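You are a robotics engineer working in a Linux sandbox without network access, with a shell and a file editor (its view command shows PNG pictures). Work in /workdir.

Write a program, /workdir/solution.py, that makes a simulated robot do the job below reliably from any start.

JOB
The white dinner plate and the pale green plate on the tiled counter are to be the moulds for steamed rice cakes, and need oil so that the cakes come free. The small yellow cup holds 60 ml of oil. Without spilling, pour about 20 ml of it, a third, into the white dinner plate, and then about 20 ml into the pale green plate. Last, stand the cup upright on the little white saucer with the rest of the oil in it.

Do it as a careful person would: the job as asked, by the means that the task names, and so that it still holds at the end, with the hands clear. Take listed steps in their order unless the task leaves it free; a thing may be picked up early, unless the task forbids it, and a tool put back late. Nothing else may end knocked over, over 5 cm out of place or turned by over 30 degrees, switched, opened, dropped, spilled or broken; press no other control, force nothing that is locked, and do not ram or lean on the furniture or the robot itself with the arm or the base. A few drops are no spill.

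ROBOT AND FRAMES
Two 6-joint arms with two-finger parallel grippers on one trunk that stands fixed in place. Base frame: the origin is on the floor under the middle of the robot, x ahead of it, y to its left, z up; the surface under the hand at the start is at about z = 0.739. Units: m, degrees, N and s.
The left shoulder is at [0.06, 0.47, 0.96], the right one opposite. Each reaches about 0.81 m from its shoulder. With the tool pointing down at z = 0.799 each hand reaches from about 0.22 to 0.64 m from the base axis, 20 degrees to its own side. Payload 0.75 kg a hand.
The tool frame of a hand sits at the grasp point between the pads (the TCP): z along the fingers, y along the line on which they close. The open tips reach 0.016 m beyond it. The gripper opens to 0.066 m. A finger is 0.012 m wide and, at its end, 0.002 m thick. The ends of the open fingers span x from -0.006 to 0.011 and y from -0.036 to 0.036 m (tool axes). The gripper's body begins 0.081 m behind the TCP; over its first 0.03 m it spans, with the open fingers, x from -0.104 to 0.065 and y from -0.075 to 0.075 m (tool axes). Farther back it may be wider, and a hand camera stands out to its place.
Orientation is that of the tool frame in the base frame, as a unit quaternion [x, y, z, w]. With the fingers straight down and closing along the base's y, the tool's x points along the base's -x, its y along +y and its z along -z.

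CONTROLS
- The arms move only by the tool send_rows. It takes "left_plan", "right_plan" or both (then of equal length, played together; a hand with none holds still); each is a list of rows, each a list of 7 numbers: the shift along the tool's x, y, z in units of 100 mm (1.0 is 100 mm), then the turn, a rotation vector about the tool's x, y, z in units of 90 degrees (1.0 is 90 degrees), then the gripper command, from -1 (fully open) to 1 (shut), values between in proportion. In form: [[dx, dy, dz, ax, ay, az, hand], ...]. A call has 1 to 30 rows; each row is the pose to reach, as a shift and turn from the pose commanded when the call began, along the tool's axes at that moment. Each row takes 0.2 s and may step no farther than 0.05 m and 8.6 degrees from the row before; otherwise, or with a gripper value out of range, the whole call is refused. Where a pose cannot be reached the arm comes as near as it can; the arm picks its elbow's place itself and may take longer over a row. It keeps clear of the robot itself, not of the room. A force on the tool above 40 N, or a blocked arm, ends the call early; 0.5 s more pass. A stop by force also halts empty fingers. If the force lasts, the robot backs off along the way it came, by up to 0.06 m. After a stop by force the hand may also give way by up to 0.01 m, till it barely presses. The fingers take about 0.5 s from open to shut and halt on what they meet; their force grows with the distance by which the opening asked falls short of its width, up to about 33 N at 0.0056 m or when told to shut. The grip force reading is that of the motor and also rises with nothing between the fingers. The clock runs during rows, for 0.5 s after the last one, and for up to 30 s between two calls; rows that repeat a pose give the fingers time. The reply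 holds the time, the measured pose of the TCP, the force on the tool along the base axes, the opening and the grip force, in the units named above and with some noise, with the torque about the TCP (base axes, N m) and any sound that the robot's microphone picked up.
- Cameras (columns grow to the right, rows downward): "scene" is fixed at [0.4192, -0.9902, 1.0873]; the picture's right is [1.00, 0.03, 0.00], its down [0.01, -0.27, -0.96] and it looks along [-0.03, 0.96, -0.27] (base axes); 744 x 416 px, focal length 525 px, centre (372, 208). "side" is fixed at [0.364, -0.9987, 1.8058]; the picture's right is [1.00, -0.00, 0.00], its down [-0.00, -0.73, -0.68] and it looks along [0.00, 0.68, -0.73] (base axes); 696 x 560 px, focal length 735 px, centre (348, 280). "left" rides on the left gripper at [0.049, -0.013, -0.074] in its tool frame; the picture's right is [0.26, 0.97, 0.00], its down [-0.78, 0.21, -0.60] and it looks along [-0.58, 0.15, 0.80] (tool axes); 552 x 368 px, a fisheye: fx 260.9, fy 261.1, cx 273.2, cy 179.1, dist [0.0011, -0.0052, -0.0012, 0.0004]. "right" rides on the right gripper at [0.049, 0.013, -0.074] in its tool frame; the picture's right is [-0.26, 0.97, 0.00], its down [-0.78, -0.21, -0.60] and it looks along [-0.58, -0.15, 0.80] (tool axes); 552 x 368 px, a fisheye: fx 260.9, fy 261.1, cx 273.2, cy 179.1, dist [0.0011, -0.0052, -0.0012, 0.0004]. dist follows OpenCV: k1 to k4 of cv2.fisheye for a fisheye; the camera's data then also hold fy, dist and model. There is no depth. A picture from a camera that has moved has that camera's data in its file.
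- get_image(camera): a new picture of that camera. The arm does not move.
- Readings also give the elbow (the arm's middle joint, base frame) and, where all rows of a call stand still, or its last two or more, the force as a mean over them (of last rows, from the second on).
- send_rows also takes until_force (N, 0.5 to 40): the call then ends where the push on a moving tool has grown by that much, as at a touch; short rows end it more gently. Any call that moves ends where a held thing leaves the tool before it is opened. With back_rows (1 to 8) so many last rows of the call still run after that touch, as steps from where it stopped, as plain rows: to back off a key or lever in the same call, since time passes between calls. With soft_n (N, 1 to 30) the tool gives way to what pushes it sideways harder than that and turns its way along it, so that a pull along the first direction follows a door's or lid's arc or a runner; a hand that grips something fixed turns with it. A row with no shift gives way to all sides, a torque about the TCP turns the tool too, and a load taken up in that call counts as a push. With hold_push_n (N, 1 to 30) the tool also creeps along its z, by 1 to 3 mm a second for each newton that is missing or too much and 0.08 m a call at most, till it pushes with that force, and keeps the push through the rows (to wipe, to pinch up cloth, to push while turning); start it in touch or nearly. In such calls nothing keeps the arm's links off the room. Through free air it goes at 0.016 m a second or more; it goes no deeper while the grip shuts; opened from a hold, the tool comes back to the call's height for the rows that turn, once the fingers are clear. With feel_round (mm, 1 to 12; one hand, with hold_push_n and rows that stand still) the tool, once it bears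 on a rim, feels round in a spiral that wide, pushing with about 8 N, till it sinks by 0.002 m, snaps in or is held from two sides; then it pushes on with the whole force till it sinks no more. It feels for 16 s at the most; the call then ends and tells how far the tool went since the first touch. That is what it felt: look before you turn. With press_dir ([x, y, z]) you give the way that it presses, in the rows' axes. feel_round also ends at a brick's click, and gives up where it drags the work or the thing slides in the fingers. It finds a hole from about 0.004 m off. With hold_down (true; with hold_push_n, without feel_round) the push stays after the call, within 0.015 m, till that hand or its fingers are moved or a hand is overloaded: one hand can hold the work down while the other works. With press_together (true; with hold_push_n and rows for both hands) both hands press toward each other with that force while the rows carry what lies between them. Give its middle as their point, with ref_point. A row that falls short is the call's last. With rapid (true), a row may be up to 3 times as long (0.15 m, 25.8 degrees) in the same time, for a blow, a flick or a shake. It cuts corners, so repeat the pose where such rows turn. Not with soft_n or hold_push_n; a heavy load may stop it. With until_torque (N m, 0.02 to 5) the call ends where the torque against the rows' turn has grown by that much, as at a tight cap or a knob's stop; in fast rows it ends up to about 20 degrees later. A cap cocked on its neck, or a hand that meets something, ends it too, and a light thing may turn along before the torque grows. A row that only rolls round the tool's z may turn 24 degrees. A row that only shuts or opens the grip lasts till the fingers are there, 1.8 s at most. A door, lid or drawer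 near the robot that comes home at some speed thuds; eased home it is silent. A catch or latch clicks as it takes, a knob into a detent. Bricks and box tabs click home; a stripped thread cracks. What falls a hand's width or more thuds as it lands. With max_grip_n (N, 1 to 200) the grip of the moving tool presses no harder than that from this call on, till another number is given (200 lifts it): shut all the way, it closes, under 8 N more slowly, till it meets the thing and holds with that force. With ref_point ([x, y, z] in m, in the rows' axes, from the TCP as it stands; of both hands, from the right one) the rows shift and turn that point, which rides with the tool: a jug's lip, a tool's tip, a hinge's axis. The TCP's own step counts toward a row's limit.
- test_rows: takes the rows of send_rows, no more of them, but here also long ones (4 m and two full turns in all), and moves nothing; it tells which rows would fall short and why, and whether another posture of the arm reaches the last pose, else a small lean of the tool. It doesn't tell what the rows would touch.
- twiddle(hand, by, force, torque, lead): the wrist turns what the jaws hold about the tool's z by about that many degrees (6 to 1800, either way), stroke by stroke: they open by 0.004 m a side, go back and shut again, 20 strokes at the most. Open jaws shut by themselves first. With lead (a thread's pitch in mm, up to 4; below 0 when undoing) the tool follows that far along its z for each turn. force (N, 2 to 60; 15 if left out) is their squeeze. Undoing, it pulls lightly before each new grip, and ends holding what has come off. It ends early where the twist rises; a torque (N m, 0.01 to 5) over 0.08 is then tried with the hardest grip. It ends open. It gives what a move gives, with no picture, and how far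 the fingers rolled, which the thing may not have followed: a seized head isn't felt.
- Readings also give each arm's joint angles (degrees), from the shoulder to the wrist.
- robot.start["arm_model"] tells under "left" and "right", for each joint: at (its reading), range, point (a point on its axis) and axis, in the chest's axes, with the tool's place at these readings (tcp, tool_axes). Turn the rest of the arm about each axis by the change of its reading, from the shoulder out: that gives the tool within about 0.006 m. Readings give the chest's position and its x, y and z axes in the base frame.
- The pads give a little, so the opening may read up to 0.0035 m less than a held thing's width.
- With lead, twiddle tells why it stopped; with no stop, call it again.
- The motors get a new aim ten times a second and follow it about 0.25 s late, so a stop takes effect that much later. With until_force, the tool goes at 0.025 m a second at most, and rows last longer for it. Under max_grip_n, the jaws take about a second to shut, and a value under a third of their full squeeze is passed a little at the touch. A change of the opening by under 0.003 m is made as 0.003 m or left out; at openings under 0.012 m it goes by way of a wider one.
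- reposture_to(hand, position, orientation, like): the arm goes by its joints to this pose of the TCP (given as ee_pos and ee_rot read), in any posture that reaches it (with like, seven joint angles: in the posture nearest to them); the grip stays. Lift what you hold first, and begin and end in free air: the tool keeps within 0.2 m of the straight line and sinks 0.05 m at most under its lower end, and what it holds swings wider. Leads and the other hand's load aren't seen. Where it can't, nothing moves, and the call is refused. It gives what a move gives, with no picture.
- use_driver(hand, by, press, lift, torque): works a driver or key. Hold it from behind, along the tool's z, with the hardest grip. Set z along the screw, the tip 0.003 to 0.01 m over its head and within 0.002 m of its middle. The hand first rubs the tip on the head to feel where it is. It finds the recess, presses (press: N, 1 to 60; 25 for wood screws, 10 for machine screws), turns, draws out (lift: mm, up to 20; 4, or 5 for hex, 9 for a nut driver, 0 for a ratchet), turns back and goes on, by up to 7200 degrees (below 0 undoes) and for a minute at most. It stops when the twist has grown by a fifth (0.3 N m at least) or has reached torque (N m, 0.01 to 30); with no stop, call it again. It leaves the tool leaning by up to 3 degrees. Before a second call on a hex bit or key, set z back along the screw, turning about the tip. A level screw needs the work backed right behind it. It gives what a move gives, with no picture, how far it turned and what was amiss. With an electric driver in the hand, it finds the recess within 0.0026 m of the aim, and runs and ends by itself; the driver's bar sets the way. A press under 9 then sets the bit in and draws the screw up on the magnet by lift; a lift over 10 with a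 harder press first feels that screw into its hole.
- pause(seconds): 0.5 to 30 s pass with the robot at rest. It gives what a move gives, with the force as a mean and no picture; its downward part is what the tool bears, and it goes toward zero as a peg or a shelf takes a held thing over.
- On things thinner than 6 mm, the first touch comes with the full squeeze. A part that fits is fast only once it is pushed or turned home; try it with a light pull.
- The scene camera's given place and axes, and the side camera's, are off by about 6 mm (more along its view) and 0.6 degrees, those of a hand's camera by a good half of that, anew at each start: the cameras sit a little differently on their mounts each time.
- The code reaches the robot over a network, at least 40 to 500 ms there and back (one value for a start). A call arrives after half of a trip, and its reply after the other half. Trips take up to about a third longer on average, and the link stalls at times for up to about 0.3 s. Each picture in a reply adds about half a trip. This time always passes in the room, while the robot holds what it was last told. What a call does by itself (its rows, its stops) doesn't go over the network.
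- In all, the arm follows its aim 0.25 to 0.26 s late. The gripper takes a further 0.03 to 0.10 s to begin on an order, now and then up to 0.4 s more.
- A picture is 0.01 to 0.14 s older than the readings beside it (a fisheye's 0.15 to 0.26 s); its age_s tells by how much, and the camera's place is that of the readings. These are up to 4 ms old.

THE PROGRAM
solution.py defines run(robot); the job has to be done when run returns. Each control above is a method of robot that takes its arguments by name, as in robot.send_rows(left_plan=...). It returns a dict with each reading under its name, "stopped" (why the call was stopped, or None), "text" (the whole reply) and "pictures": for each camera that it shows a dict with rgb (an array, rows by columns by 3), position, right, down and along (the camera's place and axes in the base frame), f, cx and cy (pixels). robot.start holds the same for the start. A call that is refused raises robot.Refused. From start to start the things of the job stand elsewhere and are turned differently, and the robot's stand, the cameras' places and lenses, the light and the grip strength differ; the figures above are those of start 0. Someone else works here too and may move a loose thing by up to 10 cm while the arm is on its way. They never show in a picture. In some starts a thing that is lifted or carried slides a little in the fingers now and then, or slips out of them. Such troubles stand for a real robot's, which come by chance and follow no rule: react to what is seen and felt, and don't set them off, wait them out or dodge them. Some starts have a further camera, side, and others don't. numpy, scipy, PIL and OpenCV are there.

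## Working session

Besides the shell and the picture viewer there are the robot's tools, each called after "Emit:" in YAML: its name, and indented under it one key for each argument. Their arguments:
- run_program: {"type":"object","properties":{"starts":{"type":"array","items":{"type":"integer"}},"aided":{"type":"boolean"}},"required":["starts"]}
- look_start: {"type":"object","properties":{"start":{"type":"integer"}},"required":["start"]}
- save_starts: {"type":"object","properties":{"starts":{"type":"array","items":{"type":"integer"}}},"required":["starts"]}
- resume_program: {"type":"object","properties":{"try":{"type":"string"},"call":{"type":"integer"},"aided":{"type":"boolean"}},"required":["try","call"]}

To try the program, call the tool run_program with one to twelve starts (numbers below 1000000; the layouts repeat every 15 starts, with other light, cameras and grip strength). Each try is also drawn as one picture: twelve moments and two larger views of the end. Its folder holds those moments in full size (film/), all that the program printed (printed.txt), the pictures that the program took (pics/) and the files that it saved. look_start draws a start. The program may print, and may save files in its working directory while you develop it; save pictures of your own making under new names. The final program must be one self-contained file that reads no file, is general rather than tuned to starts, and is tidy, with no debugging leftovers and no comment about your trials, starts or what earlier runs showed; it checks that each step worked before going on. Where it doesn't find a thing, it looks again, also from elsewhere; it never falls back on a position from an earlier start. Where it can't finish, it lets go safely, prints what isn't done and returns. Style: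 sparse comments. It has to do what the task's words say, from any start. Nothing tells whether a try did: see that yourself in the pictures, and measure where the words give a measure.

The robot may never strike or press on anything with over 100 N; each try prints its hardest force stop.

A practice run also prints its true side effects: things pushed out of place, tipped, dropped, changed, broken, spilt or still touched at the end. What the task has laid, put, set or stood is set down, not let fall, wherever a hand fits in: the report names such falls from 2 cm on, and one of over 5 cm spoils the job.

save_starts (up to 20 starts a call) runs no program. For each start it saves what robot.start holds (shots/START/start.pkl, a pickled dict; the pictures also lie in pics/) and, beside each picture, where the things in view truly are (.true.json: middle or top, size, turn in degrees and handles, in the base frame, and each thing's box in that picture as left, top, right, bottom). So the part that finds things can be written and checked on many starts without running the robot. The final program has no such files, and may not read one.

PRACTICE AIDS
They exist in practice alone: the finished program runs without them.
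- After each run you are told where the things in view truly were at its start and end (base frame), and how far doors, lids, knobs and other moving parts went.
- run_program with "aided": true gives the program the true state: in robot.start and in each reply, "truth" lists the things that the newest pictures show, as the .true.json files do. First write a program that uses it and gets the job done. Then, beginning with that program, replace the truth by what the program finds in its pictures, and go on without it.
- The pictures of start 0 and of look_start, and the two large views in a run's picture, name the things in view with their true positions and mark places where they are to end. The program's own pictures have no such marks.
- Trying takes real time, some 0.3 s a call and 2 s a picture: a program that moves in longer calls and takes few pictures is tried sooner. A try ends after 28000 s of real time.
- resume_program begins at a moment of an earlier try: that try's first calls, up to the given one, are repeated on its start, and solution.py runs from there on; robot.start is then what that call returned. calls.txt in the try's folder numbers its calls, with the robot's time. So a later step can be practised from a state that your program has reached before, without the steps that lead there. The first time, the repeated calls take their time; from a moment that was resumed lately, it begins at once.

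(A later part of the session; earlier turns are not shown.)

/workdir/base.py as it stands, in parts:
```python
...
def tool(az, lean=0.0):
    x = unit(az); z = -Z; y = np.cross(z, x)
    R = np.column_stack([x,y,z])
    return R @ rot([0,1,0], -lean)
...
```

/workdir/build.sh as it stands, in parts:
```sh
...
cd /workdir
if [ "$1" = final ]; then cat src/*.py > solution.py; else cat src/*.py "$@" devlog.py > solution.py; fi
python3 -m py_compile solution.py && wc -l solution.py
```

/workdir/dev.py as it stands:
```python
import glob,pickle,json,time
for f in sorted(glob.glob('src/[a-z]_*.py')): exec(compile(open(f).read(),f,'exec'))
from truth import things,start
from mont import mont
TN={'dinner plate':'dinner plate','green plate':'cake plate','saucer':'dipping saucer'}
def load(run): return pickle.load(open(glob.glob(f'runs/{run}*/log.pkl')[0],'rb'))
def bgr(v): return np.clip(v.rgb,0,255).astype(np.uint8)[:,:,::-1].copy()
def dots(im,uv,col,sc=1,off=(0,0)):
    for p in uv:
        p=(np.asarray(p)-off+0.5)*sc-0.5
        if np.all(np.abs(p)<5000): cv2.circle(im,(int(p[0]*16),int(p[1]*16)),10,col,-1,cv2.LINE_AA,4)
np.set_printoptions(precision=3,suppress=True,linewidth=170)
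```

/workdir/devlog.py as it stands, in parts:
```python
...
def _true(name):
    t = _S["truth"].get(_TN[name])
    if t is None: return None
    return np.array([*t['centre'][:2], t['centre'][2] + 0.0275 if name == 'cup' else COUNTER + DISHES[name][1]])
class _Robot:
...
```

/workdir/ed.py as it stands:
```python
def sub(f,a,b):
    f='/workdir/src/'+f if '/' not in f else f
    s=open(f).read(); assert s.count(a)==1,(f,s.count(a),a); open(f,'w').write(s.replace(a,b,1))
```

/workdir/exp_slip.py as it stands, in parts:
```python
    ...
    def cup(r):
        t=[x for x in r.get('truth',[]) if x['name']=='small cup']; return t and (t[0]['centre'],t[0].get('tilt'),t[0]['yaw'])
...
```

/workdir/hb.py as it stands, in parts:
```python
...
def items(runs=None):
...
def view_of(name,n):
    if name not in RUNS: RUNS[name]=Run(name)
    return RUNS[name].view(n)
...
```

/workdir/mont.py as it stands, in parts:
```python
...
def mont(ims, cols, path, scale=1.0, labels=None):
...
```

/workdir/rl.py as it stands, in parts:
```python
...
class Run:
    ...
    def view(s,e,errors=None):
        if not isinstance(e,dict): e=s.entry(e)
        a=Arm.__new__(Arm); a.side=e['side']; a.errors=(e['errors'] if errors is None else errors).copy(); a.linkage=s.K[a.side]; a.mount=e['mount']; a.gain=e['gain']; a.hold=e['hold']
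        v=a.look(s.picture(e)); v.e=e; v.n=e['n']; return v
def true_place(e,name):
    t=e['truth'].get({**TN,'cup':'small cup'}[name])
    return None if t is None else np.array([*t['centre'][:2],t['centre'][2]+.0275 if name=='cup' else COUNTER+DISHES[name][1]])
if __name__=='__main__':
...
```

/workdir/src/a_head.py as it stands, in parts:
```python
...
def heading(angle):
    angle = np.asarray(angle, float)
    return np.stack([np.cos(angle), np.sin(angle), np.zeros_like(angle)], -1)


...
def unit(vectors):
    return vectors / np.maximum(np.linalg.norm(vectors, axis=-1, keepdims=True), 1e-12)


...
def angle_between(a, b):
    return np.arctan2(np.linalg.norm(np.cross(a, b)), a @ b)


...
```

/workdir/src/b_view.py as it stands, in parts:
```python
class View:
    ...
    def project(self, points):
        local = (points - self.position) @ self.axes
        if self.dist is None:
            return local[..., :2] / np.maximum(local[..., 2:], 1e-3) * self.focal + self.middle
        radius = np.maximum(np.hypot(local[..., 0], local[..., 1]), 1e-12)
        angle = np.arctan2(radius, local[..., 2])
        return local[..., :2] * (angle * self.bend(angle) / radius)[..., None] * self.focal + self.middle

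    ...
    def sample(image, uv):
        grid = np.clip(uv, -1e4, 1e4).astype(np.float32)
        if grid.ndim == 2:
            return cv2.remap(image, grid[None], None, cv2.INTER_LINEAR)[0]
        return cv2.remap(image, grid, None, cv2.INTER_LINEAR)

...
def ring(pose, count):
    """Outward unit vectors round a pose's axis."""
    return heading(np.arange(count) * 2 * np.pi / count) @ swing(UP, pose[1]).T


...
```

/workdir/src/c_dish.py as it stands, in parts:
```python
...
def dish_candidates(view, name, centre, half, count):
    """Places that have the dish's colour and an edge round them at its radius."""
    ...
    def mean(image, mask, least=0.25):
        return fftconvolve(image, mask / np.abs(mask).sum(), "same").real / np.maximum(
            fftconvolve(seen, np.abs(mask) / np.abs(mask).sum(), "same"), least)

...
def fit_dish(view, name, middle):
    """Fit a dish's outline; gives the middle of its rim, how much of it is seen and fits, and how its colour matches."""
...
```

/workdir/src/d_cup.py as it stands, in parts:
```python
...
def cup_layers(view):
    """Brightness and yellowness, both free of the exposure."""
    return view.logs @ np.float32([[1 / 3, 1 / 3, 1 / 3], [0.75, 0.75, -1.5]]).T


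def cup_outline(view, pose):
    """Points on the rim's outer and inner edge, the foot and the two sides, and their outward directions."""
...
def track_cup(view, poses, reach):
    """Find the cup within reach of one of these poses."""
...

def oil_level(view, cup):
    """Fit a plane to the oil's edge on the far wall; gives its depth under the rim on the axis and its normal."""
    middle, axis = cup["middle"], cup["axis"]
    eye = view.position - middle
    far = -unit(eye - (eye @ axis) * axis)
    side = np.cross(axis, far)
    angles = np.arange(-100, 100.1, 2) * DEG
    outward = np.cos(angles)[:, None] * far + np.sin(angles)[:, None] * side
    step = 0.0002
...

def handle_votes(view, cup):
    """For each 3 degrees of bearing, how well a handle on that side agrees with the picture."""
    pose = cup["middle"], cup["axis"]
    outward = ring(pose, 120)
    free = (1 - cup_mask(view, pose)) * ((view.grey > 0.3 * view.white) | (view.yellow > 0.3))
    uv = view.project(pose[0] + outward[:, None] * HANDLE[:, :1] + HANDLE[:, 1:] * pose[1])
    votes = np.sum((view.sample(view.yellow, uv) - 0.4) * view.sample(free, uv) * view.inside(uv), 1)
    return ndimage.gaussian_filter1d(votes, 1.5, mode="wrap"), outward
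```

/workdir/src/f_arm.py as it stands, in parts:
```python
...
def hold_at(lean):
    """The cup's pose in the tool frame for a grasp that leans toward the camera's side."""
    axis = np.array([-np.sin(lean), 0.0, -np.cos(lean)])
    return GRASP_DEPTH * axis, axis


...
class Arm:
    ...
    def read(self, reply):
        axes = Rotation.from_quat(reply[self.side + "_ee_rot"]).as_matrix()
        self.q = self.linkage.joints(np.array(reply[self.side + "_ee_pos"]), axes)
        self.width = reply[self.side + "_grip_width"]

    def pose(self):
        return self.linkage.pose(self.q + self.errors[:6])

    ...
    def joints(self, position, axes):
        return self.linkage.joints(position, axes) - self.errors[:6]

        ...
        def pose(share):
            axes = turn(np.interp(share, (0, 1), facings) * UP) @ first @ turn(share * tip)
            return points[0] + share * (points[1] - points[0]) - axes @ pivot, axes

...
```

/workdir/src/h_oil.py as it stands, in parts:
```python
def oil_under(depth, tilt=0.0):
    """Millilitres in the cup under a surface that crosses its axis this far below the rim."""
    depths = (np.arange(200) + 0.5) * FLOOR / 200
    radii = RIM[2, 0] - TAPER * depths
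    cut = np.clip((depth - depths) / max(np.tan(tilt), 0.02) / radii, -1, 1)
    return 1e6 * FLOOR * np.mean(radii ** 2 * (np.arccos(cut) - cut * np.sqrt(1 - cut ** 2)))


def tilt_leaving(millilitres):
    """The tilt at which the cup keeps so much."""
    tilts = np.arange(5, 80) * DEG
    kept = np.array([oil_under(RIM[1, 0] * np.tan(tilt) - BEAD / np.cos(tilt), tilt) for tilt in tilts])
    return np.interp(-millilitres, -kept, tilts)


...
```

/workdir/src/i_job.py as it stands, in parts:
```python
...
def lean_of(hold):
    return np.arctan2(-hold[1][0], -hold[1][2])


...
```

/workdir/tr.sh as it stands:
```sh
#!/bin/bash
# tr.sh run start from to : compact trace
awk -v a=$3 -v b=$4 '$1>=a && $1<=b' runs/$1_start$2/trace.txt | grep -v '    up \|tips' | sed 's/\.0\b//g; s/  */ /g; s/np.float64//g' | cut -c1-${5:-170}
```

```bash
cd /workdir && cat > t32.py <<'E'
from hb import *
def held_cup(v):
    p,R=v.tool; h=v.e['hold']; lean=lean_of(h)
    return track_cup(v,[(p+R@(GRASP_DEPTH+.003)/GRASP_DEPTH*1 if 0 else p+R@(hold_at(lean+d*DEG)[0]*1.15),R@hold_at(lean+d*DEG)[1]) for d in(-6,0,6)],.012)
def unwrap(v,cup):
    middle,axis=cup['middle'],cup['axis']; eye=v.position-middle
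    far=-unit(eye-(eye@axis)*axis); side=np.cross(axis,far); angles=np.arange(-110,110.1,1)*DEG
    outward=np.cos(angles)[:,None]*far+np.sin(angles)[:,None]*side
    depths=np.arange(0.0015,0.046,.0002); radii=RIM[2,0]-TAPER*depths
    wall=middle+outward[:,None]*radii[:,None]-depths[:,None]*axis
    ray=v.position-wall; passing=wall+ray*((depths-0.0008)/(ray@axis))[...,None]-middle
    vis=np.linalg.norm(np.cross(passing,axis),axis=-1)<RIM[2,0]
    uv=v.project(wall)
    return v.sample(v.rgb,uv).transpose(1,0,2),v.sample(cup_layers(v),uv).transpose(1,0,2),vis.T
if __name__=='__main__':
    ims=[];lab=[]
    for run,ns in [('008_start1',[8,13,23,27]),('008_start2',[17,29,33,39]),('008_start6',[19,39]),('008_start8',[22,25])]:
        for n in ns:
            v=view_of(run,n); c=held_cup(v); rgb,L,vis=unwrap(v,c)
            a=np.uint8(255*np.clip(rgb/(.6*v.white),0,1))[:,:,::-1]
            b=cv2.applyColorMap(np.uint8(np.clip(L[...,1]/2,0,1)*255),cv2.COLORMAP_TURBO)
            l=L[...,0]-np.median(L[...,0][vis]); d=cv2.applyColorMap(np.uint8(np.clip(l+.5,0,1)*255),cv2.COLORMAP_TURBO)
            ims.append(np.hstack([x*np.where(vis,1,.4)[...,None] for x in(a,b,d)]).astype(np.uint8)); lab.append(f'{run[-1]} {n}')
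    mont(ims,3,'v/m.png',1.0,lab)
E
python3 t32.py
```

```text
(no output)
```

View /workdir/v/m.png

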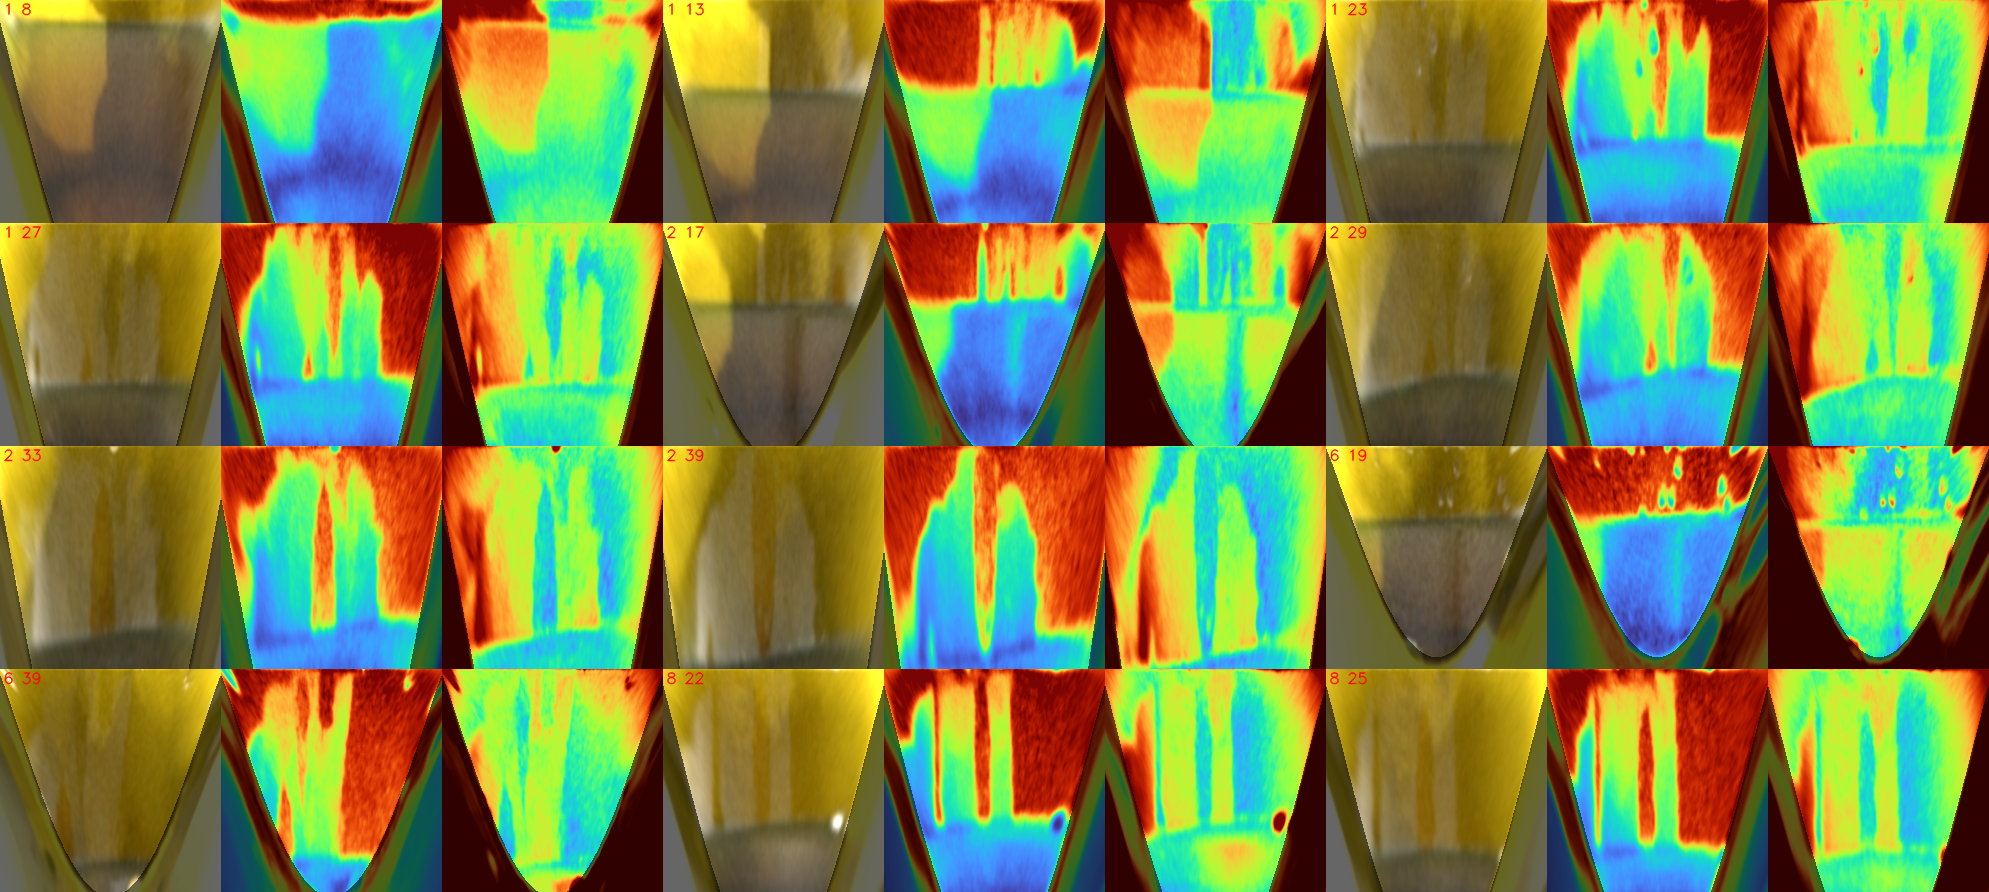

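```bash
cd /workdir && python3 - <<'E'
s=open('src/d_cup.py').read()
a=s.index('def oil_level'); b=s.index('def handle_votes')
new='''def oil_level(view, pose):
    """Fit a plane to the oil's edge on the far wall; gives its depth under the rim on the axis and its normal."""
    middle, axis = pose
    far = unit(np.cross(np.cross(axis, middle - view.position), axis))
    side = np.cross(axis, far)
    angles = np.arange(-100, 100.1, 2) * DEG
    outward = np.cos(angles)[:, None] * far + np.sin(angles)[:, None] * side
    step = 0.0002
    depths = np.arange(0.0015, 0.047, step)
    wall = middle + outward[:, None] * (RIM[2, 0] - TAPER * depths[:, None]) - depths[:, None] * axis
    ray = view.position - wall
    passing = wall + ray * ((depths - 0.0008) / (ray @ axis))[..., None] - middle
    visible = np.linalg.norm(np.cross(passing, axis), axis=-1) < RIM[2, 0] - np.minimum(0.001, 0.1 * depths)
    visible &= -np.sum(unit(ray) * outward[:, None], -1) > 0.2
    # The oil's edge is less yellow and less red than the wall, also where a film of oil clings to it.
    layers = view.sample(view.logs @ np.float32([[0.45, 0.45, -0.9], [2.5, -1.0, 0.0]]).T, view.project(wall))
    fall = np.linalg.norm(np.maximum(-ndimage.gaussian_filter(layers, (1, 2.5, 0), (0, 1, 0), mode="nearest"), 0), axis=-1)
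    fall = np.sqrt(np.clip(fall / 0.04, 0, 1.5)) * visible * (fall == ndimage.maximum_filter1d(fall, 7, 1))
    above = np.cumsum(layers[..., 0], 1) / np.arange(1, len(depths) + 1)
    fall *= np.clip(3 * np.mean(above, 0) / max(above[:, 2].mean(), 0.1) - 1.2, 0, 1)

    basis = np.column_stack([np.ones_like(angles), np.cos(angles), np.sin(angles)])
    level = np.array([0.0, far[2], side[2]]) * RIM[2, 0]
    slants = level[1:] + np.stack(np.meshgrid(*[np.arange(-0.003, 0.0031, 0.0004)] * 2), -1).reshape(-1, 2)
    rows = np.arange(len(depths))[:, None, None] + np.int32(np.round(slants @ basis[:, 1:].T / step))
    ridges = np.pad(ndimage.gaussian_filter1d(fall, 1.5, 1), ((0, 0), (1, 1)))
    votes = ridges[np.arange(len(angles)), np.clip(rows + 1, 0, len(depths) + 1)].sum(-1)
    row, slant = np.unravel_index(votes.argmax(), votes.shape)
    plane = np.array([depths[row], *slants[slant]])
    prior = np.diag([0.0, 0.3, 0.3])
    for window in (0.0006, 0.0005, 0.0004):
        near = fall * np.exp(-0.5 * ((depths - (basis @ plane)[:, None]) / window) ** 2)
        weight, edge = np.minimum(near.max(1), 1) ** 2, depths[near.argmax(1)]
        if weight.sum() < 15:
            return None
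        plane = np.linalg.solve(basis.T @ (basis * weight[:, None]) + prior, basis.T @ (weight * edge) + prior @ level)
    radius = RIM[2, 0] - TAPER * plane[0]
    return {"depth": plane[0], "up": unit(axis + (plane[1] * far + plane[2] * side) / radius), "support": weight.sum(),
            "line": middle + outward * radius - (basis @ plane)[:, None] * axis}


'''
open('src/d_cup.py','w').write(s[:a]+new+s[b:])
E
cat > t33.py <<'E'
from t32 import *
def g(it):
    if it[2]!='watch': return None
    v=view_of(it[0],it[1])
    if v.e['hold'] is None: return None
    c=held_cup(v); l=oil_level(v,(c['middle'],c['axis']))
    return l and (l['depth']*1e3,oil_under(l['depth']),l['support'],l['up'][:2]/DEG,c['fits'])
if __name__=='__main__':
    I=items(sys.argv[1] if len(sys.argv)>1 else '008')
    with Pool(2) as P: res=P.map(g,I,chunksize=4)
    import itertools
    for key,grp in itertools.groupby(zip(I,res),key=lambda x:(x[0][0],x[0][4])):
        grp=[x for x in grp if x[0][2]=='watch']
        if grp: print(key[0],'lean',grp[0][0][3],' '.join(f"{it[1]}:{c[1]:.1f}|{c[2]:.0f}({c[3][0]:.0f},{c[3][1]:.0f})" if c else f'{it[1]}:None' for it,c in grp))
E
time OMP_NUM_THREADS=1 python3 t33.py
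```

```text
008_start1 lean 4 6:58.5|73(-0,1) 7:60.2|88(0,1) 8:60.2|85(0,1) 9:59.9|85(-0,1) 10:42.8|80(-1,-2) 11:42.8|83(-1,-2) 12:42.7|79(-1,-2) 13:40.0|78(-2,-2) 14:39.9|78(-1,-3) 15:40.0|74(-2,-3) 17:40.9|71(-1,-2)
008_start1 lean 0 21:40.9|85(-1,-1) 22:40.8|83(1,-1) 23:25.4|73(0,1) 24:25.6|70(-0,1) 25:25.6|69(-0,1) 26:25.7|68(-0,1) 27:20.9|70(0,1) 28:21.0|66(-0,1) 30:21.9|49(-5,3)
008_start1 lean 28 34:64.6|38(-1,1) 35:64.3|40(2,0) 38:64.4|48(2,-1)
008_start1 lean 16 45:64.4|46(-1,-1) 46:22.5|36(-0,1)
008_start2 lean 0 7:59.4|80(2,0) 9:57.6|86(-1,-1)
008_start2 lean 8 13:58.7|91(0,0) 14:58.6|84(2,0) 15:60.1|83(1,3) 16:60.0|83(1,2) 17:42.9|77(0,-1) 18:42.9|78(0,-1) 19:42.9|80(0,-1) 20:38.7|75(-0,-1) 21:38.7|75(-0,-1) 23:38.8|71(-1,0)
008_start2 lean 4 27:38.6|77(-2,-1) 28:40.9|70(-3,-2) 29:64.4|53(-2,-8) 30:64.3|58(-2,-8) 31:64.3|56(-2,-8) 32:64.4|54(-2,-8) 33:12.6|62(3,-0) 34:13.0|60(2,-1) 35:12.9|63(2,-0) 36:64.4|46(4,-7) 37:64.4|49(4,-6) 38:9.3|54(3,-1) 39:9.2|55(2,-1) 40:9.5|55(2,-2) 41:9.3|55(3,-2) 43:64.4|53(2,-1)
008_start2 lean 40 53:64.7|41(4,3) 54:64.4|55(1,-1)
008_start6 lean 28 11:49.7|60(-0,-0)
008_start6 lean 12 17:44.8|79(-1,0) 18:44.3|68(-0,-1) 19:44.9|75(1,-1) 20:44.8|76(0,-1) 21:44.7|76(0,-1) 22:32.3|60(0,-3) 23:32.2|61(0,-3) 24:32.3|59(0,-4) 25:64.4|33(-1,2) 26:64.4|33(-1,2) 28:26.7|55(0,-0)
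008_start6 lean 8 37:27.6|60(2,0) 38:64.7|52(-1,-1) 39:64.6|47(1,-3) 40:64.6|48(1,-3) 41:64.6|49(1,-3) 42:64.6|50(1,-3) 43:64.6|48(-1,-2) 44:64.6|48(-0,-2) 45:64.6|46(-1,-2) 47:64.5|42(-0,-2)
008_start6 lean 40 51:64.1|59(1,-1) 52:64.3|52(-3,6) 54:64.4|80(6,-1)
008_start8 lean 4 6:60.0|90(1,-2) 7:58.5|86(-0,-1) 8:58.8|86(-0,-1) 9:58.7|84(0,-1) 10:42.7|77(-0,-2) 11:42.8|76(0,-2) 12:43.0|78(0,-1) 13:38.5|75(0,-2) 14:38.6|75(-0,-2) 16:39.2|84(1,-0)
008_start8 lean 8 20:40.9|66(2,-2) 21:64.5|53(2,-2) 22:64.4|55(2,-3) 23:64.4|56(2,-3) 24:64.4|60(-2,-4) 25:64.4|63(-2,-4) 26:64.3|61(-2,-4) 28:64.3|52(-1,-3)
real	0m10.297s
user	0m18.662s
sys	0m1.086s
```

```bash
cd /workdir && python3 - <<'E'
from ed import sub
sub('src/d_cup.py','''    above = np.cumsum(layers[..., 0], 1) / np.arange(1, len(depths) + 1)
    fall *= np.clip(3 * np.mean(above, 0) / max(above[:, 2].mean(), 0.1) - 1.2, 0, 1)
''','''    yellow = layers[..., 0] / max(np.percentile(layers[:, 4, 0], 75), 0.1)
    above = np.mean(np.cumsum(yellow, 1), 0) / np.arange(1, len(depths) + 1)
    below = ndimage.shift(yellow, (0, -6), order=0, mode="nearest")
    fall *= np.clip(5 * above - 2, 0, 1) * np.clip(4 - 5 * below, 0, 1)
''')
E
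time OMP_NUM_THREADS=1 python3 t33.py '00[78]'
```

```text
007_start1 lean 4 11:59.7|83(1,-1) 12:58.4|94(-0,-2) 13:58.7|86(-1,-2) 14:58.9|85(-1,-2) 15:42.5|75(-1,-3) 16:42.4|78(-1,-3) 17:42.6|80(-1,-3) 18:38.2|76(-1,-2) 19:38.1|74(-1,-3) 21:38.9|76(-0,-1)
007_start1 lean 4 25:39.1|80(-0,1) 26:39.1|82(0,-1) 30:39.5|79(-0,-2) 34:39.5|80(-1,-1) 36:39.4|83(-1,-1) 40:39.6|79(-0,-1) 44:39.5|81(-0,-1) 48:39.5|83(-0,-1) 52:39.5|81(0,-2) 56:39.7|82(-0,-2) 58:39.6|83(-1,-2)
008_start1 lean 4 6:58.5|73(-0,1) 7:60.2|88(0,1) 8:60.2|85(0,1) 9:59.9|85(-0,1) 10:42.8|80(-1,-2) 11:42.8|83(-1,-2) 12:42.7|79(-1,-2) 13:40.0|78(-2,-2) 14:39.9|78(-1,-3) 15:40.0|74(-2,-3) 17:40.9|71(-1,-2)
008_start1 lean 0 21:40.9|85(-1,-1) 22:40.8|83(1,-1) 23:25.4|73(0,1) 24:25.6|70(-0,1) 25:25.6|69(-0,1) 26:25.7|68(-0,1) 27:20.9|70(0,1) 28:21.0|66(-0,1) 30:21.9|49(-5,3)
008_start1 lean 28 34:None 35:None 38:None
008_start1 lean 16 45:23.0|35(-2,1) 46:22.5|36(-0,1)
008_start2 lean 0 7:59.4|80(2,0) 9:57.5|80(-1,-1)
008_start2 lean 8 13:58.7|91(0,0) 14:58.9|80(2,1) 15:60.1|82(1,3) 16:60.0|82(1,2) 17:42.9|77(0,-1) 18:42.9|78(0,-1) 19:42.9|80(0,-1) 20:38.7|75(-0,-1) 21:38.7|75(-0,-1) 23:38.8|71(-1,0)
008_start2 lean 4 27:38.6|77(-2,-1) 28:40.9|70(-3,-2) 29:18.9|54(3,1) 30:18.7|62(4,1) 31:19.0|58(3,1) 32:19.3|62(3,0) 33:12.6|63(3,-0) 34:13.0|61(2,-1) 35:12.9|63(2,-0) 36:8.6|63(3,-0) 37:8.6|61(3,0) 38:9.3|58(2,-1) 39:9.2|64(2,-1) 40:9.4|62(2,-2) 41:9.3|62(3,-2) 43:9.3|56(1,-2)
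008_start2 lean 40 53:63.9|23(3,3) 54:None
008_start6 lean 28 11:49.7|60(-0,-0)
008_start6 lean 12 17:44.8|79(-1,0) 18:44.3|68(-0,-1) 19:44.9|75(1,-1) 20:44.8|76(0,-1) 21:44.7|76(0,-1) 22:32.3|60(0,-3) 23:32.2|61(0,-3) 24:32.3|59(0,-4) 25:25.4|41(0,-5) 26:25.3|39(0,-5) 28:26.7|55(0,-0)
008_start6 lean 8 37:27.6|60(2,0) 38:27.3|59(1,-1) 39:12.2|32(-2,-0) 40:12.6|33(-1,-1) 41:12.6|33(-0,-1) 42:12.4|33(-1,-0) 43:12.8|33(0,-1) 44:11.6|30(-1,-1) 45:11.9|32(-1,-1) 47:12.7|40(2,-2)
008_start6 lean 40 51:None 52:65.8|55(5,-1) 54:64.5|59(6,-1)
008_start8 lean 4 6:60.0|90(1,-2) 7:58.5|86(-0,-1) 8:58.8|86(-0,-1) 9:58.7|84(0,-1) 10:42.7|77(-0,-2) 11:42.8|76(0,-2) 12:43.0|78(0,-1) 13:38.5|75(0,-2) 14:38.6|75(-0,-2) 16:39.2|84(1,-0)
008_start8 lean 8 20:40.9|66(2,-2) 21:40.0|59(0,-1) 22:20.9|55(-1,3) 23:21.2|53(-1,2) 24:21.1|49(-1,3) 25:13.6|46(-2,2) 26:13.8|46(-2,1) 28:13.9|49(-2,1)
real	0m13.488s
user	0m24.576s
sys	0m1.414s
```

```bash
cd /workdir && cat > t34.py <<'E'
from t32 import *
from scipy.spatial.transform import Rotation as Ro
def tips(name):
    r=Run(name); RUNS[name]=r; out=[]
    calls=[e for e in r.log if e['kind']=='call']
    T=[(int(l.split()[0]),l.split()[3],float(l.split()[5]),float(l.split()[7])) for l in open(r.dir+'/trace.txt') if ' TIP ' in l]
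    for call,side,facing,tilt in T:
        pause=next(e for e in calls if e['call']>call and e['name']=='pause')
        before=[e for e in r.looks if e['call']<=call and e['side']==side][-1]
        after=[e for e in r.looks if e['call']>pause['call'] and e['side']==side][:2]
        K=r.K[side]; rep=pause['reply']
        q=K.joints(np.array(rep[side+'_ee_pos']),Ro.from_quat(rep[side+'_ee_rot']).as_matrix())
        res=[]
        for e in [before]+after:
            v=r.view(e,before['errors']); c=held_cup(v); l=oil_level(v,(c['middle'],c['axis']))
            R=K.pose(q+before['errors'][:6])[1]; ax=R@(c['axis']@v.tool[1])
            res.append((angle_between(ax,UP)/DEG,l and oil_under(l['depth']),l and -(l['up']@heading(facing*DEG))/DEG))
        out.append((name,side,tilt,res))
    return out
if __name__=='__main__':
    import sys
    for name in sorted(d[5:] for d in glob.glob('runs/'+(sys.argv[1] if len(sys.argv)>1 else '00[78]')+'*')):
        for n,side,tilt,res in tips(name):
            left=np.mean([x[1] for x in res[1:] if x[1]]); true=np.mean([x[0] for x in res[1:]])
            print(n,side,f'cmd {tilt:.1f} kin before {res[0][0]:.1f} after {true:.1f} oil {res[0][1]:.1f}->{left:.1f} model tilt {tilt_leaving(left)/DEG:.1f} excess {true-tilt_leaving(left)/DEG:.1f} up',np.round([x[2] for x in res],1))
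E
OMP_NUM_THREADS=1 python3 t34.py
```

```text
007_start1 right cmd 40.7 kin before 39.7 after 39.6 oil 58.9->42.4 model tilt 40.5 excess -0.8 up [-1.4 -2.1 -2.3]
007_start1 right cmd 44.8 kin before 44.1 after 44.1 oil 42.6->38.1 model tilt 45.0 excess -0.9 up [-2.2 -1.8 -2.1]
008_start1 right cmd 40.6 kin before 39.5 after 39.5 oil 59.9->42.8 model tilt 40.1 excess -0.6 up [ 0.7 -1.9 -1.7]
008_start1 right cmd 44.2 kin before 43.1 after 43.0 oil 42.7->40.0 model tilt 43.1 excess -0.1 up [-1.9 -1.5 -1.8]
008_start1 left cmd 57.0 kin before 56.4 after 56.2 oil 40.8->25.6 model tilt 55.6 excess 0.6 up [-0.4 -0.6 -0. ]
008_start1 left cmd 61.2 kin before 60.6 after 60.7 oil 25.7->20.9 model tilt 59.5 excess 1.2 up [ 0.1 -0.6 -0.2]
008_start2 right cmd 41.5 kin before 40.6 after 40.7 oil 60.0->42.9 model tilt 40.0 excess 0.7 up [ 1.5 -0.9 -1. ]
008_start2 right cmd 45.3 kin before 44.4 after 44.3 oil 42.9->38.7 model tilt 44.4 excess -0.1 up [-1.1 -0.9 -0.9]
008_start2 left cmd 58.4 kin before 61.8 after 61.9 oil 40.9->18.8 model tilt 61.3 excess 0.6 up [ 3.3 -3.4 -4.1]
008_start2 left cmd 65.9 kin before 69.6 after 65.3 oil 19.3->12.8 model tilt 67.2 excess -1.9 up [-2.7 -2.9 -2. ]
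008_start2 left cmd 71.9 kin before 72.1 after 69.8 oil 12.9->8.6 model tilt 72.0 excess -2.2 up [-2.2 -3.2 -2.7]
008_start2 left cmd 77.9 kin before 75.6 after 71.8 oil 9.3->9.2 model tilt 71.2 excess 0.6 up [-2.3 -2.2 -1.8]
008_start6 right cmd 47.9 kin before 50.9 after 50.9 oil 44.7->32.2 model tilt 50.3 excess 0.6 up [-1.2 -2.6 -3. ]
008_start6 right cmd 52.7 kin before 55.1 after 55.1 oil 32.3->25.3 model tilt 55.8 excess -0.7 up [-3.6 -4.1 -4.3]
008_start6 left cmd 68.1 kin before 70.8 after 70.7 oil 27.3->12.4 model tilt 67.6 excess 3.0 up [0.6 0.5 0.8]
008_start6 left cmd 70.1 kin before 72.2 after 72.2 oil 12.8->11.7 model tilt 68.4 excess 3.8 up [1.  0.5 0.5]
008_start8 right cmd 41.0 kin before 40.5 after 40.2 oil 58.7->42.7 model tilt 40.1 excess 0.1 up [-0.3 -0.5 -0.6]
008_start8 right cmd 45.6 kin before 45.1 after 45.1 oil 43.0->38.6 model tilt 44.5 excess 0.5 up [-0.6 -0.7 -0.4]
008_start8 left cmd 58.4 kin before 59.7 after 60.1 oil 40.0->21.1 model tilt 59.3 excess 0.8 up [ 0.4 -2.  -1.2]
008_start8 left cmd 64.0 kin before 68.7 after 68.8 oil 21.1->13.6 model tilt 66.3 excess 2.4 up [-1.7 -1.1 -0.2]
```

```bash
cd /workdir && for s in 1 2 6; do grep -n "SET DOWN" runs/008_start$s/trace.txt | tail -1; done; n=$(grep -n "SET DOWN" runs/008_start1/trace.txt | tail -1 | cut -d: -f1); sed -n "$((n-5)),$((n+12))p" runs/008_start1/trace.txt | sed 's/\.0\b//g; s/  */ /g' | cut -c1-170; python3 - <<'E'
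from rl import *
ims=[]
for s in (1,2,6):
    r=Run(f'008_start{s}')
    calls=[e for e in r.log if e['kind']=='call']
    T=[t for e in calls for t in e['reply'].get('truth',[])]
    print([t for t in T if t['name']=='small cup'][-1]); print([t for t in T if t['name']=='dipping saucer'][-1])
    i=cv2.imread(sorted(glob.glob(r.dir+'/film/*.png'))[-1])
    ims.append(i)
mont(ims,3,'v/m.png',1.0,['1','2','6'])
E
```

```text
252:122  221.3 SET DOWN [542.0 -85.0 799.0]
293:151  282.8 SET DOWN [617.0 55.0 799.0]
295:140  254.8 SET DOWN [663.0 120.0 799.0]
120 217.4 in hand None guess [-0.4 0 -23.5] [-15.8 -0.4]
121 221.3 move right n=15 to [548 -75 818] err [-1.8 1.5 -3.1] [0 0.6 0.2] q [39 22 37 4 60 -4] lead [-0.2 -0.1 0.2 -0.3 -0.4 0.3] w 0.0476
122 221.3 pic 46 right watch ([0.517, -0.082, 0.803], -147, 1)
122 221.3 in hand ('[4.6 -0.3 -29.4]', '[-15.9 -1.1]') guess [-0.4 0 -23.5] [-15.8 -0.4]
122 221.3 saucer seen [544 -85 767] [542 -85 764] raw err [9 -7 6] err [7 -7 3] map [7 -5] sd 1.6 dq [0.5 0.2 -0.3 -4 0.6 3.2]
122 221.3 SET DOWN [542 -85 799]
123 223.9 move right n=8 to [551 -77 780] err [0.2 1.5 5] [0.5 0 -0.2] q [38 20 37 3 56 -4] lead [-0.2 -0.7 0.8 -0.5 -0.7 0.1] w 0.0476
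124 225.1 move right n=3 to [551 -77 780] err [0.7 1.8 5.1] [0.6 -0.2 -0.1] q [38 20 38 3 56 -4] lead [-0.2 -1 0.8 -0.6 -0.5 0.1] w 0.0476
125 226.3 move right n=3 to [551 -77 780] err [1 1.9 5] [0.6 -0.3 -0.2] q [38 20 38 3 56 -4] lead [-0.2 -1 0.9 -0.6 -0.4 -0] w 0.0476
126 227.6 move right n=3 to [551 -77 780] err [1.4 2 5] [0.5 -0.3 -0.2] q [38 20 37 3 56 -3] lead [-0.2 -0.8 1.2 -0.4 -0.4 -0.2] w 0.0476
127 230 move right n=9 to [551 -77 766] err [4.7 4 17.6] [1.1 -1.1 0.1] q [38 19 37 3 55 -4] lead [-0.1 -1.8 1.4 -0.5 -1 0] w 0.0472
128 231 put cup [546 -80 812]
130 234.4 move right n=7 to [535 -88 872] err [0.1 -1.6 -5.5] [-0.1 0.2 0] q [38 33 46 3 59 -4] lead [0.1 1.8 0.1 -0.1 0.4 0] w 0.0659
131 234.4 pic 47 right stand_on_saucer ([0.529, -0.082, 0.776], -145, 3)
131 234.4 put cup [548 -78 812]
131 234.4 cup seen [548 -78 812] [548 -78 812] raw err [19 4 9] err [19 4 9] map [19 4] sd 1.5 dq [0.5 0.2 -0.3 -4 0.6 3.2]
131 234.4 cup True handle -144
132 237.7 move right n=12 to [380 -370 1022] err [0.8 -0.1 0.8] [0.3 0.1 0.1] q [22 79 88 -4 87 -60] lead [0 1.1 0.7 -0.5 -0 0.1] w 0.0659
{'name': 'small cup', 'centre': [0.529, -0.082, 0.776], 'size': [0.089, 0.051, 0.055], 'yaw': -145.0, 'tilt': 3, 'foot_top_z': [0.746, 0.805], 'handles': [[0.498, -0.104, 0.78]]}
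{'name': 'dipping saucer', 'centre': [0.536, -0.078, 0.75], 'size': [0.09, 0.09, 0.022], 'yaw': -46.0, 'tilt': 0, 'foot_top_z': [0.739, 0.761]}
{'name': 'small cup', 'centre': [0.614, 0.041, 0.776], 'size': [0.089, 0.051, 0.055], 'yaw': -53.0, 'tilt': 3, 'foot_top_z': [0.747, 0.806], 'handles': [[0.636, 0.011, 0.782]]}
{'name': 'dipping saucer', 'centre': [0.611, 0.049, 0.75], 'size': [0.09, 0.09, 0.022], 'yaw': 6.0, 'tilt': 0, 'foot_top_z': [0.739, 0.761]}
{'name': 'small cup', 'centre': [0.658, 0.127, 0.776], 'size': [0.089, 0.051, 0.055], 'yaw': 116.0, 'tilt': 2, 'foot_top_z': [0.746, 0.805], 'handles': [[0.642, 0.16, 0.78]]}
{'name': 'dipping saucer', 'centre': [0.667, 0.12, 0.75], 'size': [0.09, 0.09, 0.022], 'yaw': 170.0, 'tilt': 0, 'foot_top_z': [0.739, 0.761]}
```

```bash
cd /workdir && for s in 1 2 6; do echo $s $(awk '/SET DOWN/{f=1;s=""} f&&/pic/{s=s" "$4$5"/"$6} END{print s}' runs/008_start$s/trace.txt); done
```

```text
1 47right/stand_on_saucer
2 55left/stand_on_saucer 56left/pick_up 57left/pick_up
6 55left/stand_on_saucer 56left/pick_up 57left/pick_up 58right/overview 59left/pick_up 60left/pick_up
```

```bash
cd /workdir && grep -n "saucer seen" runs/008_start2/trace.txt runs/008_start6/trace.txt | tail -30 | awk '{print $1,$2,$5,$6,$7,$8,$14,$15,$16}' | grep -E " (14[0-9]|15[0-9]|13[0-9]) |:1[345][0-9] " ; cat > t35.py <<'E'
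from t32 import *
ims=[];lab=[]
for run,ns in [('008_start1',[46,47]),('008_start2',[54,55]),('008_start6',[54,55])]:
    for n in ns:
        v=view_of(run,n); im=np.uint8(255*np.clip(v.rgb/(1.15*v.white),0,1))[:,:,::-1].copy(); sc=1.25
        im=cv2.resize(im,None,fx=sc,fy=sc,interpolation=cv2.INTER_CUBIC)
        if v.held is not None:
            p,R=v.tool; c=track_cup(v,[(p+R@hold_at(lean_of(v.e['hold']))[0],v.held[1])],.012); v.held=(c['middle'],c['axis'])
        else: c=track_cup(v,[(v.e['places']['cup']+(0,0,.012),UP)],.024)
        dots(im,v.project(cup_outline(v,(c['middle'],c['axis']))[0][c['kinds']!='hidden']),(255,0,0),sc)
        place=v.e['places']['saucer']
        F=[fit_dish(v,'saucer',m) for m in dish_candidates(v,'saucer',place,(.025,.025),2)]
        t=''
        for f in F[:1]:
            dots(im,v.project(f['middle']+.045*ring((0,UP),90)),(0,0,255),sc)
            true=true_place(v.e,'saucer')-true_place(v.e,'cup')
            t=f"{np.round((f['middle']-c['middle']-true)*1e3)} s{f['seen']:.2f} f{f['fits']:.2f}"
        ims.append(im); lab.append(f'{run[-1]} {n} {t}')
mont(ims,2,'v/m.png',1.0,lab)
E
python3 t35.py
```

```text
runs/008_start2/trace.txt:292:151 282.8 [613.0 53.0 757.0] [617.0 1.0 -3.0] err
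runs/008_start6/trace.txt:291:138 249.2 [673.0 144.0 753.0] [674.0 25.0 -7.0] err
```

View /workdir/v/m.png

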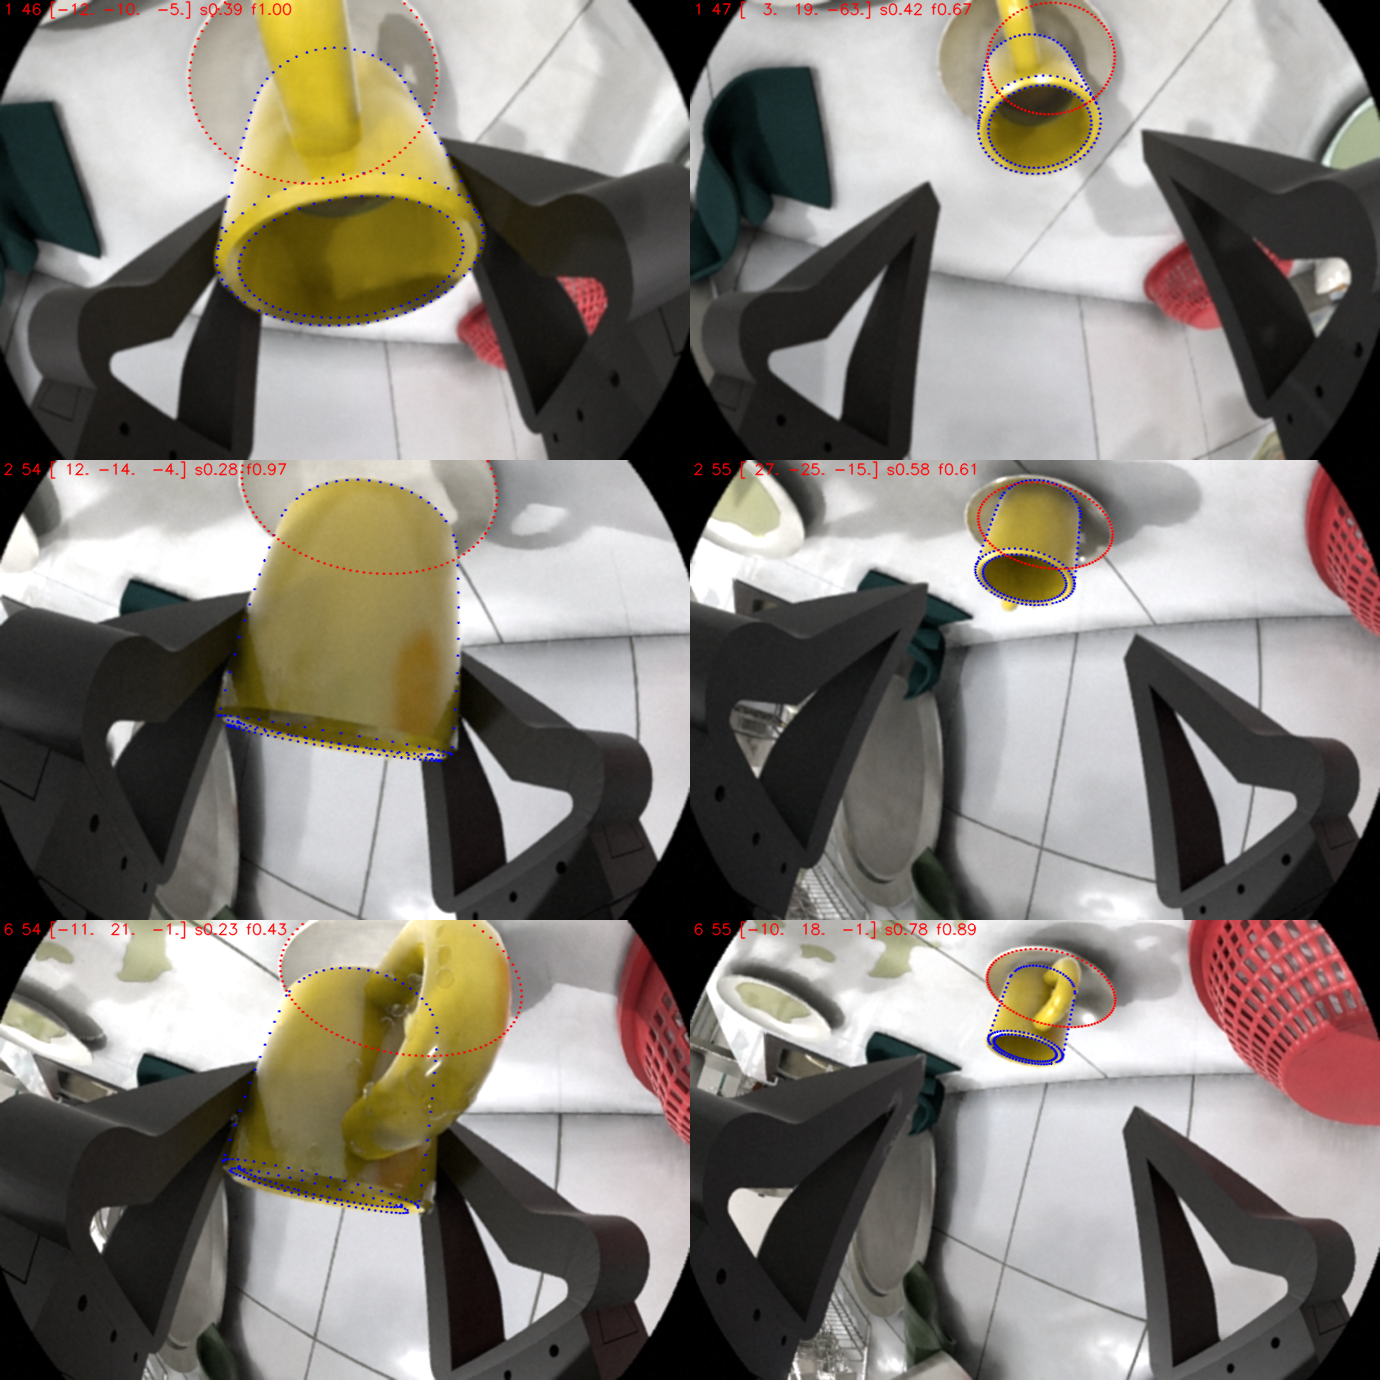

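```bash
cd /workdir && python3 - <<'E'
from ed import sub
sub('rl.py',"    return None if t is None else np.array([*t['centre'][:2],t['centre'][2]+.0275 if name=='cup' else COUNTER+DISHES[name][1]])","    return None if t is None else np.array(t['centre'])+.0275*UP-.019*heading(t['yaw']*DEG) if name=='cup' else np.array([*t['centre'][:2],COUNTER+DISHES[name][1]])")
sub('devlog.py',"    return np.array([*t['centre'][:2], t['centre'][2] + 0.0275 if name == 'cup' else COUNTER + DISHES[name][1]])","    return np.array(t['centre']) + .0275 * UP - .019 * heading(t['yaw'] * DEG) if name == 'cup' else np.array([*t['centre'][:2], COUNTER + DISHES[name][1]])")
E
./tr.sh 008 2 11 36 150 | grep -v "seen\|in hand\|cup True"; python3 rl.py 008_start2 "[6,7,9,10,11,12,13,14]" 4 1.5 "(130,40,420,320)"
```

```text
 11 20.7 pic 5 left pick_up ([0.353, 0.077, 0.767], 161, 0)
 11 20.7 CLOSE ON [372 70 795]
 12 22.9 move left n=7 to [372 70 777] err [1.3 -1.9 2.4] [-0.3 -0.1 0.1] q [-53 35 66 2 58 -34] lead [0.1 -0.5 0.7 0.3 -0.6 0.1] w 0.066
 13 23.9 move left n=2 to [372 70 777] err [1.4 -0.4 0.6] [-0.1 -0.4 -0.3] q [-53 35 67 2 58 -34] lead [0.1 -0.6 0.5 0 -0.4 -0] w 0.066
 14 23.9 pic 6 left close_on ([0.353, 0.077, 0.767], 161, 0)
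 17 29.9 move left n=8 to [374 69 818] err [-0.9 1.2 -0.6] [0.1 0.4 -0.1] q [-53 38 65 2 63 -34] lead [-0 2.2 -0.4 0 0 -0.3] w 0.0482
 18 29.9 pic 7 left watch ([0.355, 0.077, 0.809], 161, 0)
 19 29.9 pic 8 right overview ([0.355, 0.077, 0.809], 161, 0)
 19 29.9 PLAN spot dinner plate [375 30 794] -140 front 296
 20 34.2 move left n=13 to [377 31 814] err [1.9 1.8 -2.3] [0.5 0 -0.2] q [-55 31 51 3 70 -98] lead [-0.1 -0 0 -0 -0.2 -0.3] w 0.0482
 21 34.2 pic 9 left watch ([0.363, 0.021, 0.803], -138, 1)
 21 34.2 SET DOWN [375 30 794]
 22 36.8 move left n=7 to [374 29 783] err [-2.3 -2 -1.3] [0.1 -0.1 0] q [-55 33 63 -1 53 -96] lead [0.3 2.5 0.7 -0.5 -0.5 0.5] w 0.0482
 23 38 move left n=3 to [374 29 783] err [-2.6 -0.1 -0.2] [-0.1 0.1 0.1] q [-55 34 63 -1 53 -96] lead [0.3 2.1 0.1 -0.3 -0.2 0.5] w 0.0482
 24 40.2 move left n=8 to [374 29 769] err [1 -2 7.4] [-0.6 -0.1 0] q [-55 33 63 -1 52 -95] lead [0 -1 -0 0 -0.8 0.1] w 0.0482
 25 41.2 put cup [376 28 796]
 27 44.5 move left n=7 to [371 37 862] err [-0.4 0.2 -3.6] [0.5 0.2 -0.1] q [-54 42 62 -1 62 -96] lead [0.1 2.1 0.1 -0 -0.3 0.1] w 0.066
 27 44.5 PLAN grasp dinner plate right lean 8 facing -137 handle -137
 28 49 move left n=19 to [380 370 1022] err [-0.9 -0.8 -0.5] [-0.8 -0 -0.2] q [-23 80 88 10 86 54] lead [-0.2 1 0.2 0.8 0.3 -0.3] w 0.066
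 29 52.2 move right n=13 to [355 8 876] err [1.2 -1.8 0.5] [-0.4 -0.4 -0] q [59 37 52 -2 69 19] lead [0.1 -0.7 -0.3 0.1 0 0.1] w 0.066
 30 52.2 pic 10 right pick_up ([0.36, 0.01, 0.767], -139, 0)
 31 53.8 move right n=4 to [371 18 827] err [-1.8 1.2 -0.2] [-0 0 0] q [58 30 48 -2 66 18] lead [-0.1 -0.6 -0.2 0.3 -0.3 -0.2] w 0.066
 32 53.8 pic 11 right pick_up ([0.36, 0.01, 0.767], -139, 0)
 32 53.8 CLOSE ON [377 22 795]
 33 56 move right n=7 to [377 22 777] err [-1.8 2 1.6] [0.1 0 0.2] q [58 24 46 -1 62 18] lead [-0.2 -0.6 -0 0.2 -0.5 -0.1] w 0.066
 34 57 move right n=2 to [377 22 777] err [0.6 1.6 -0.4] [0.1 0.1 -0.1] q [58 24 46 -1 62 18] lead [-0.2 -0.2 0.7 0.1 -0.7 -0.2] w 0.066
 35 57 pic 12 right close_on ([0.36, 0.01, 0.767], -139, 0)Traceback (most recent call last):
  File "<stdin>", line 2, in <module>
  File "/workdir/ed.py", line 3, in sub
    s=open(f).read(); assert s.count(a)==1,(f,s.count(a),a); open(f,'w').write(s.replace(a,b,1))
      ~~~~^^^
FileNotFoundError: [Errno 2] No such file or directory: '/workdir/src/rl.py'
```

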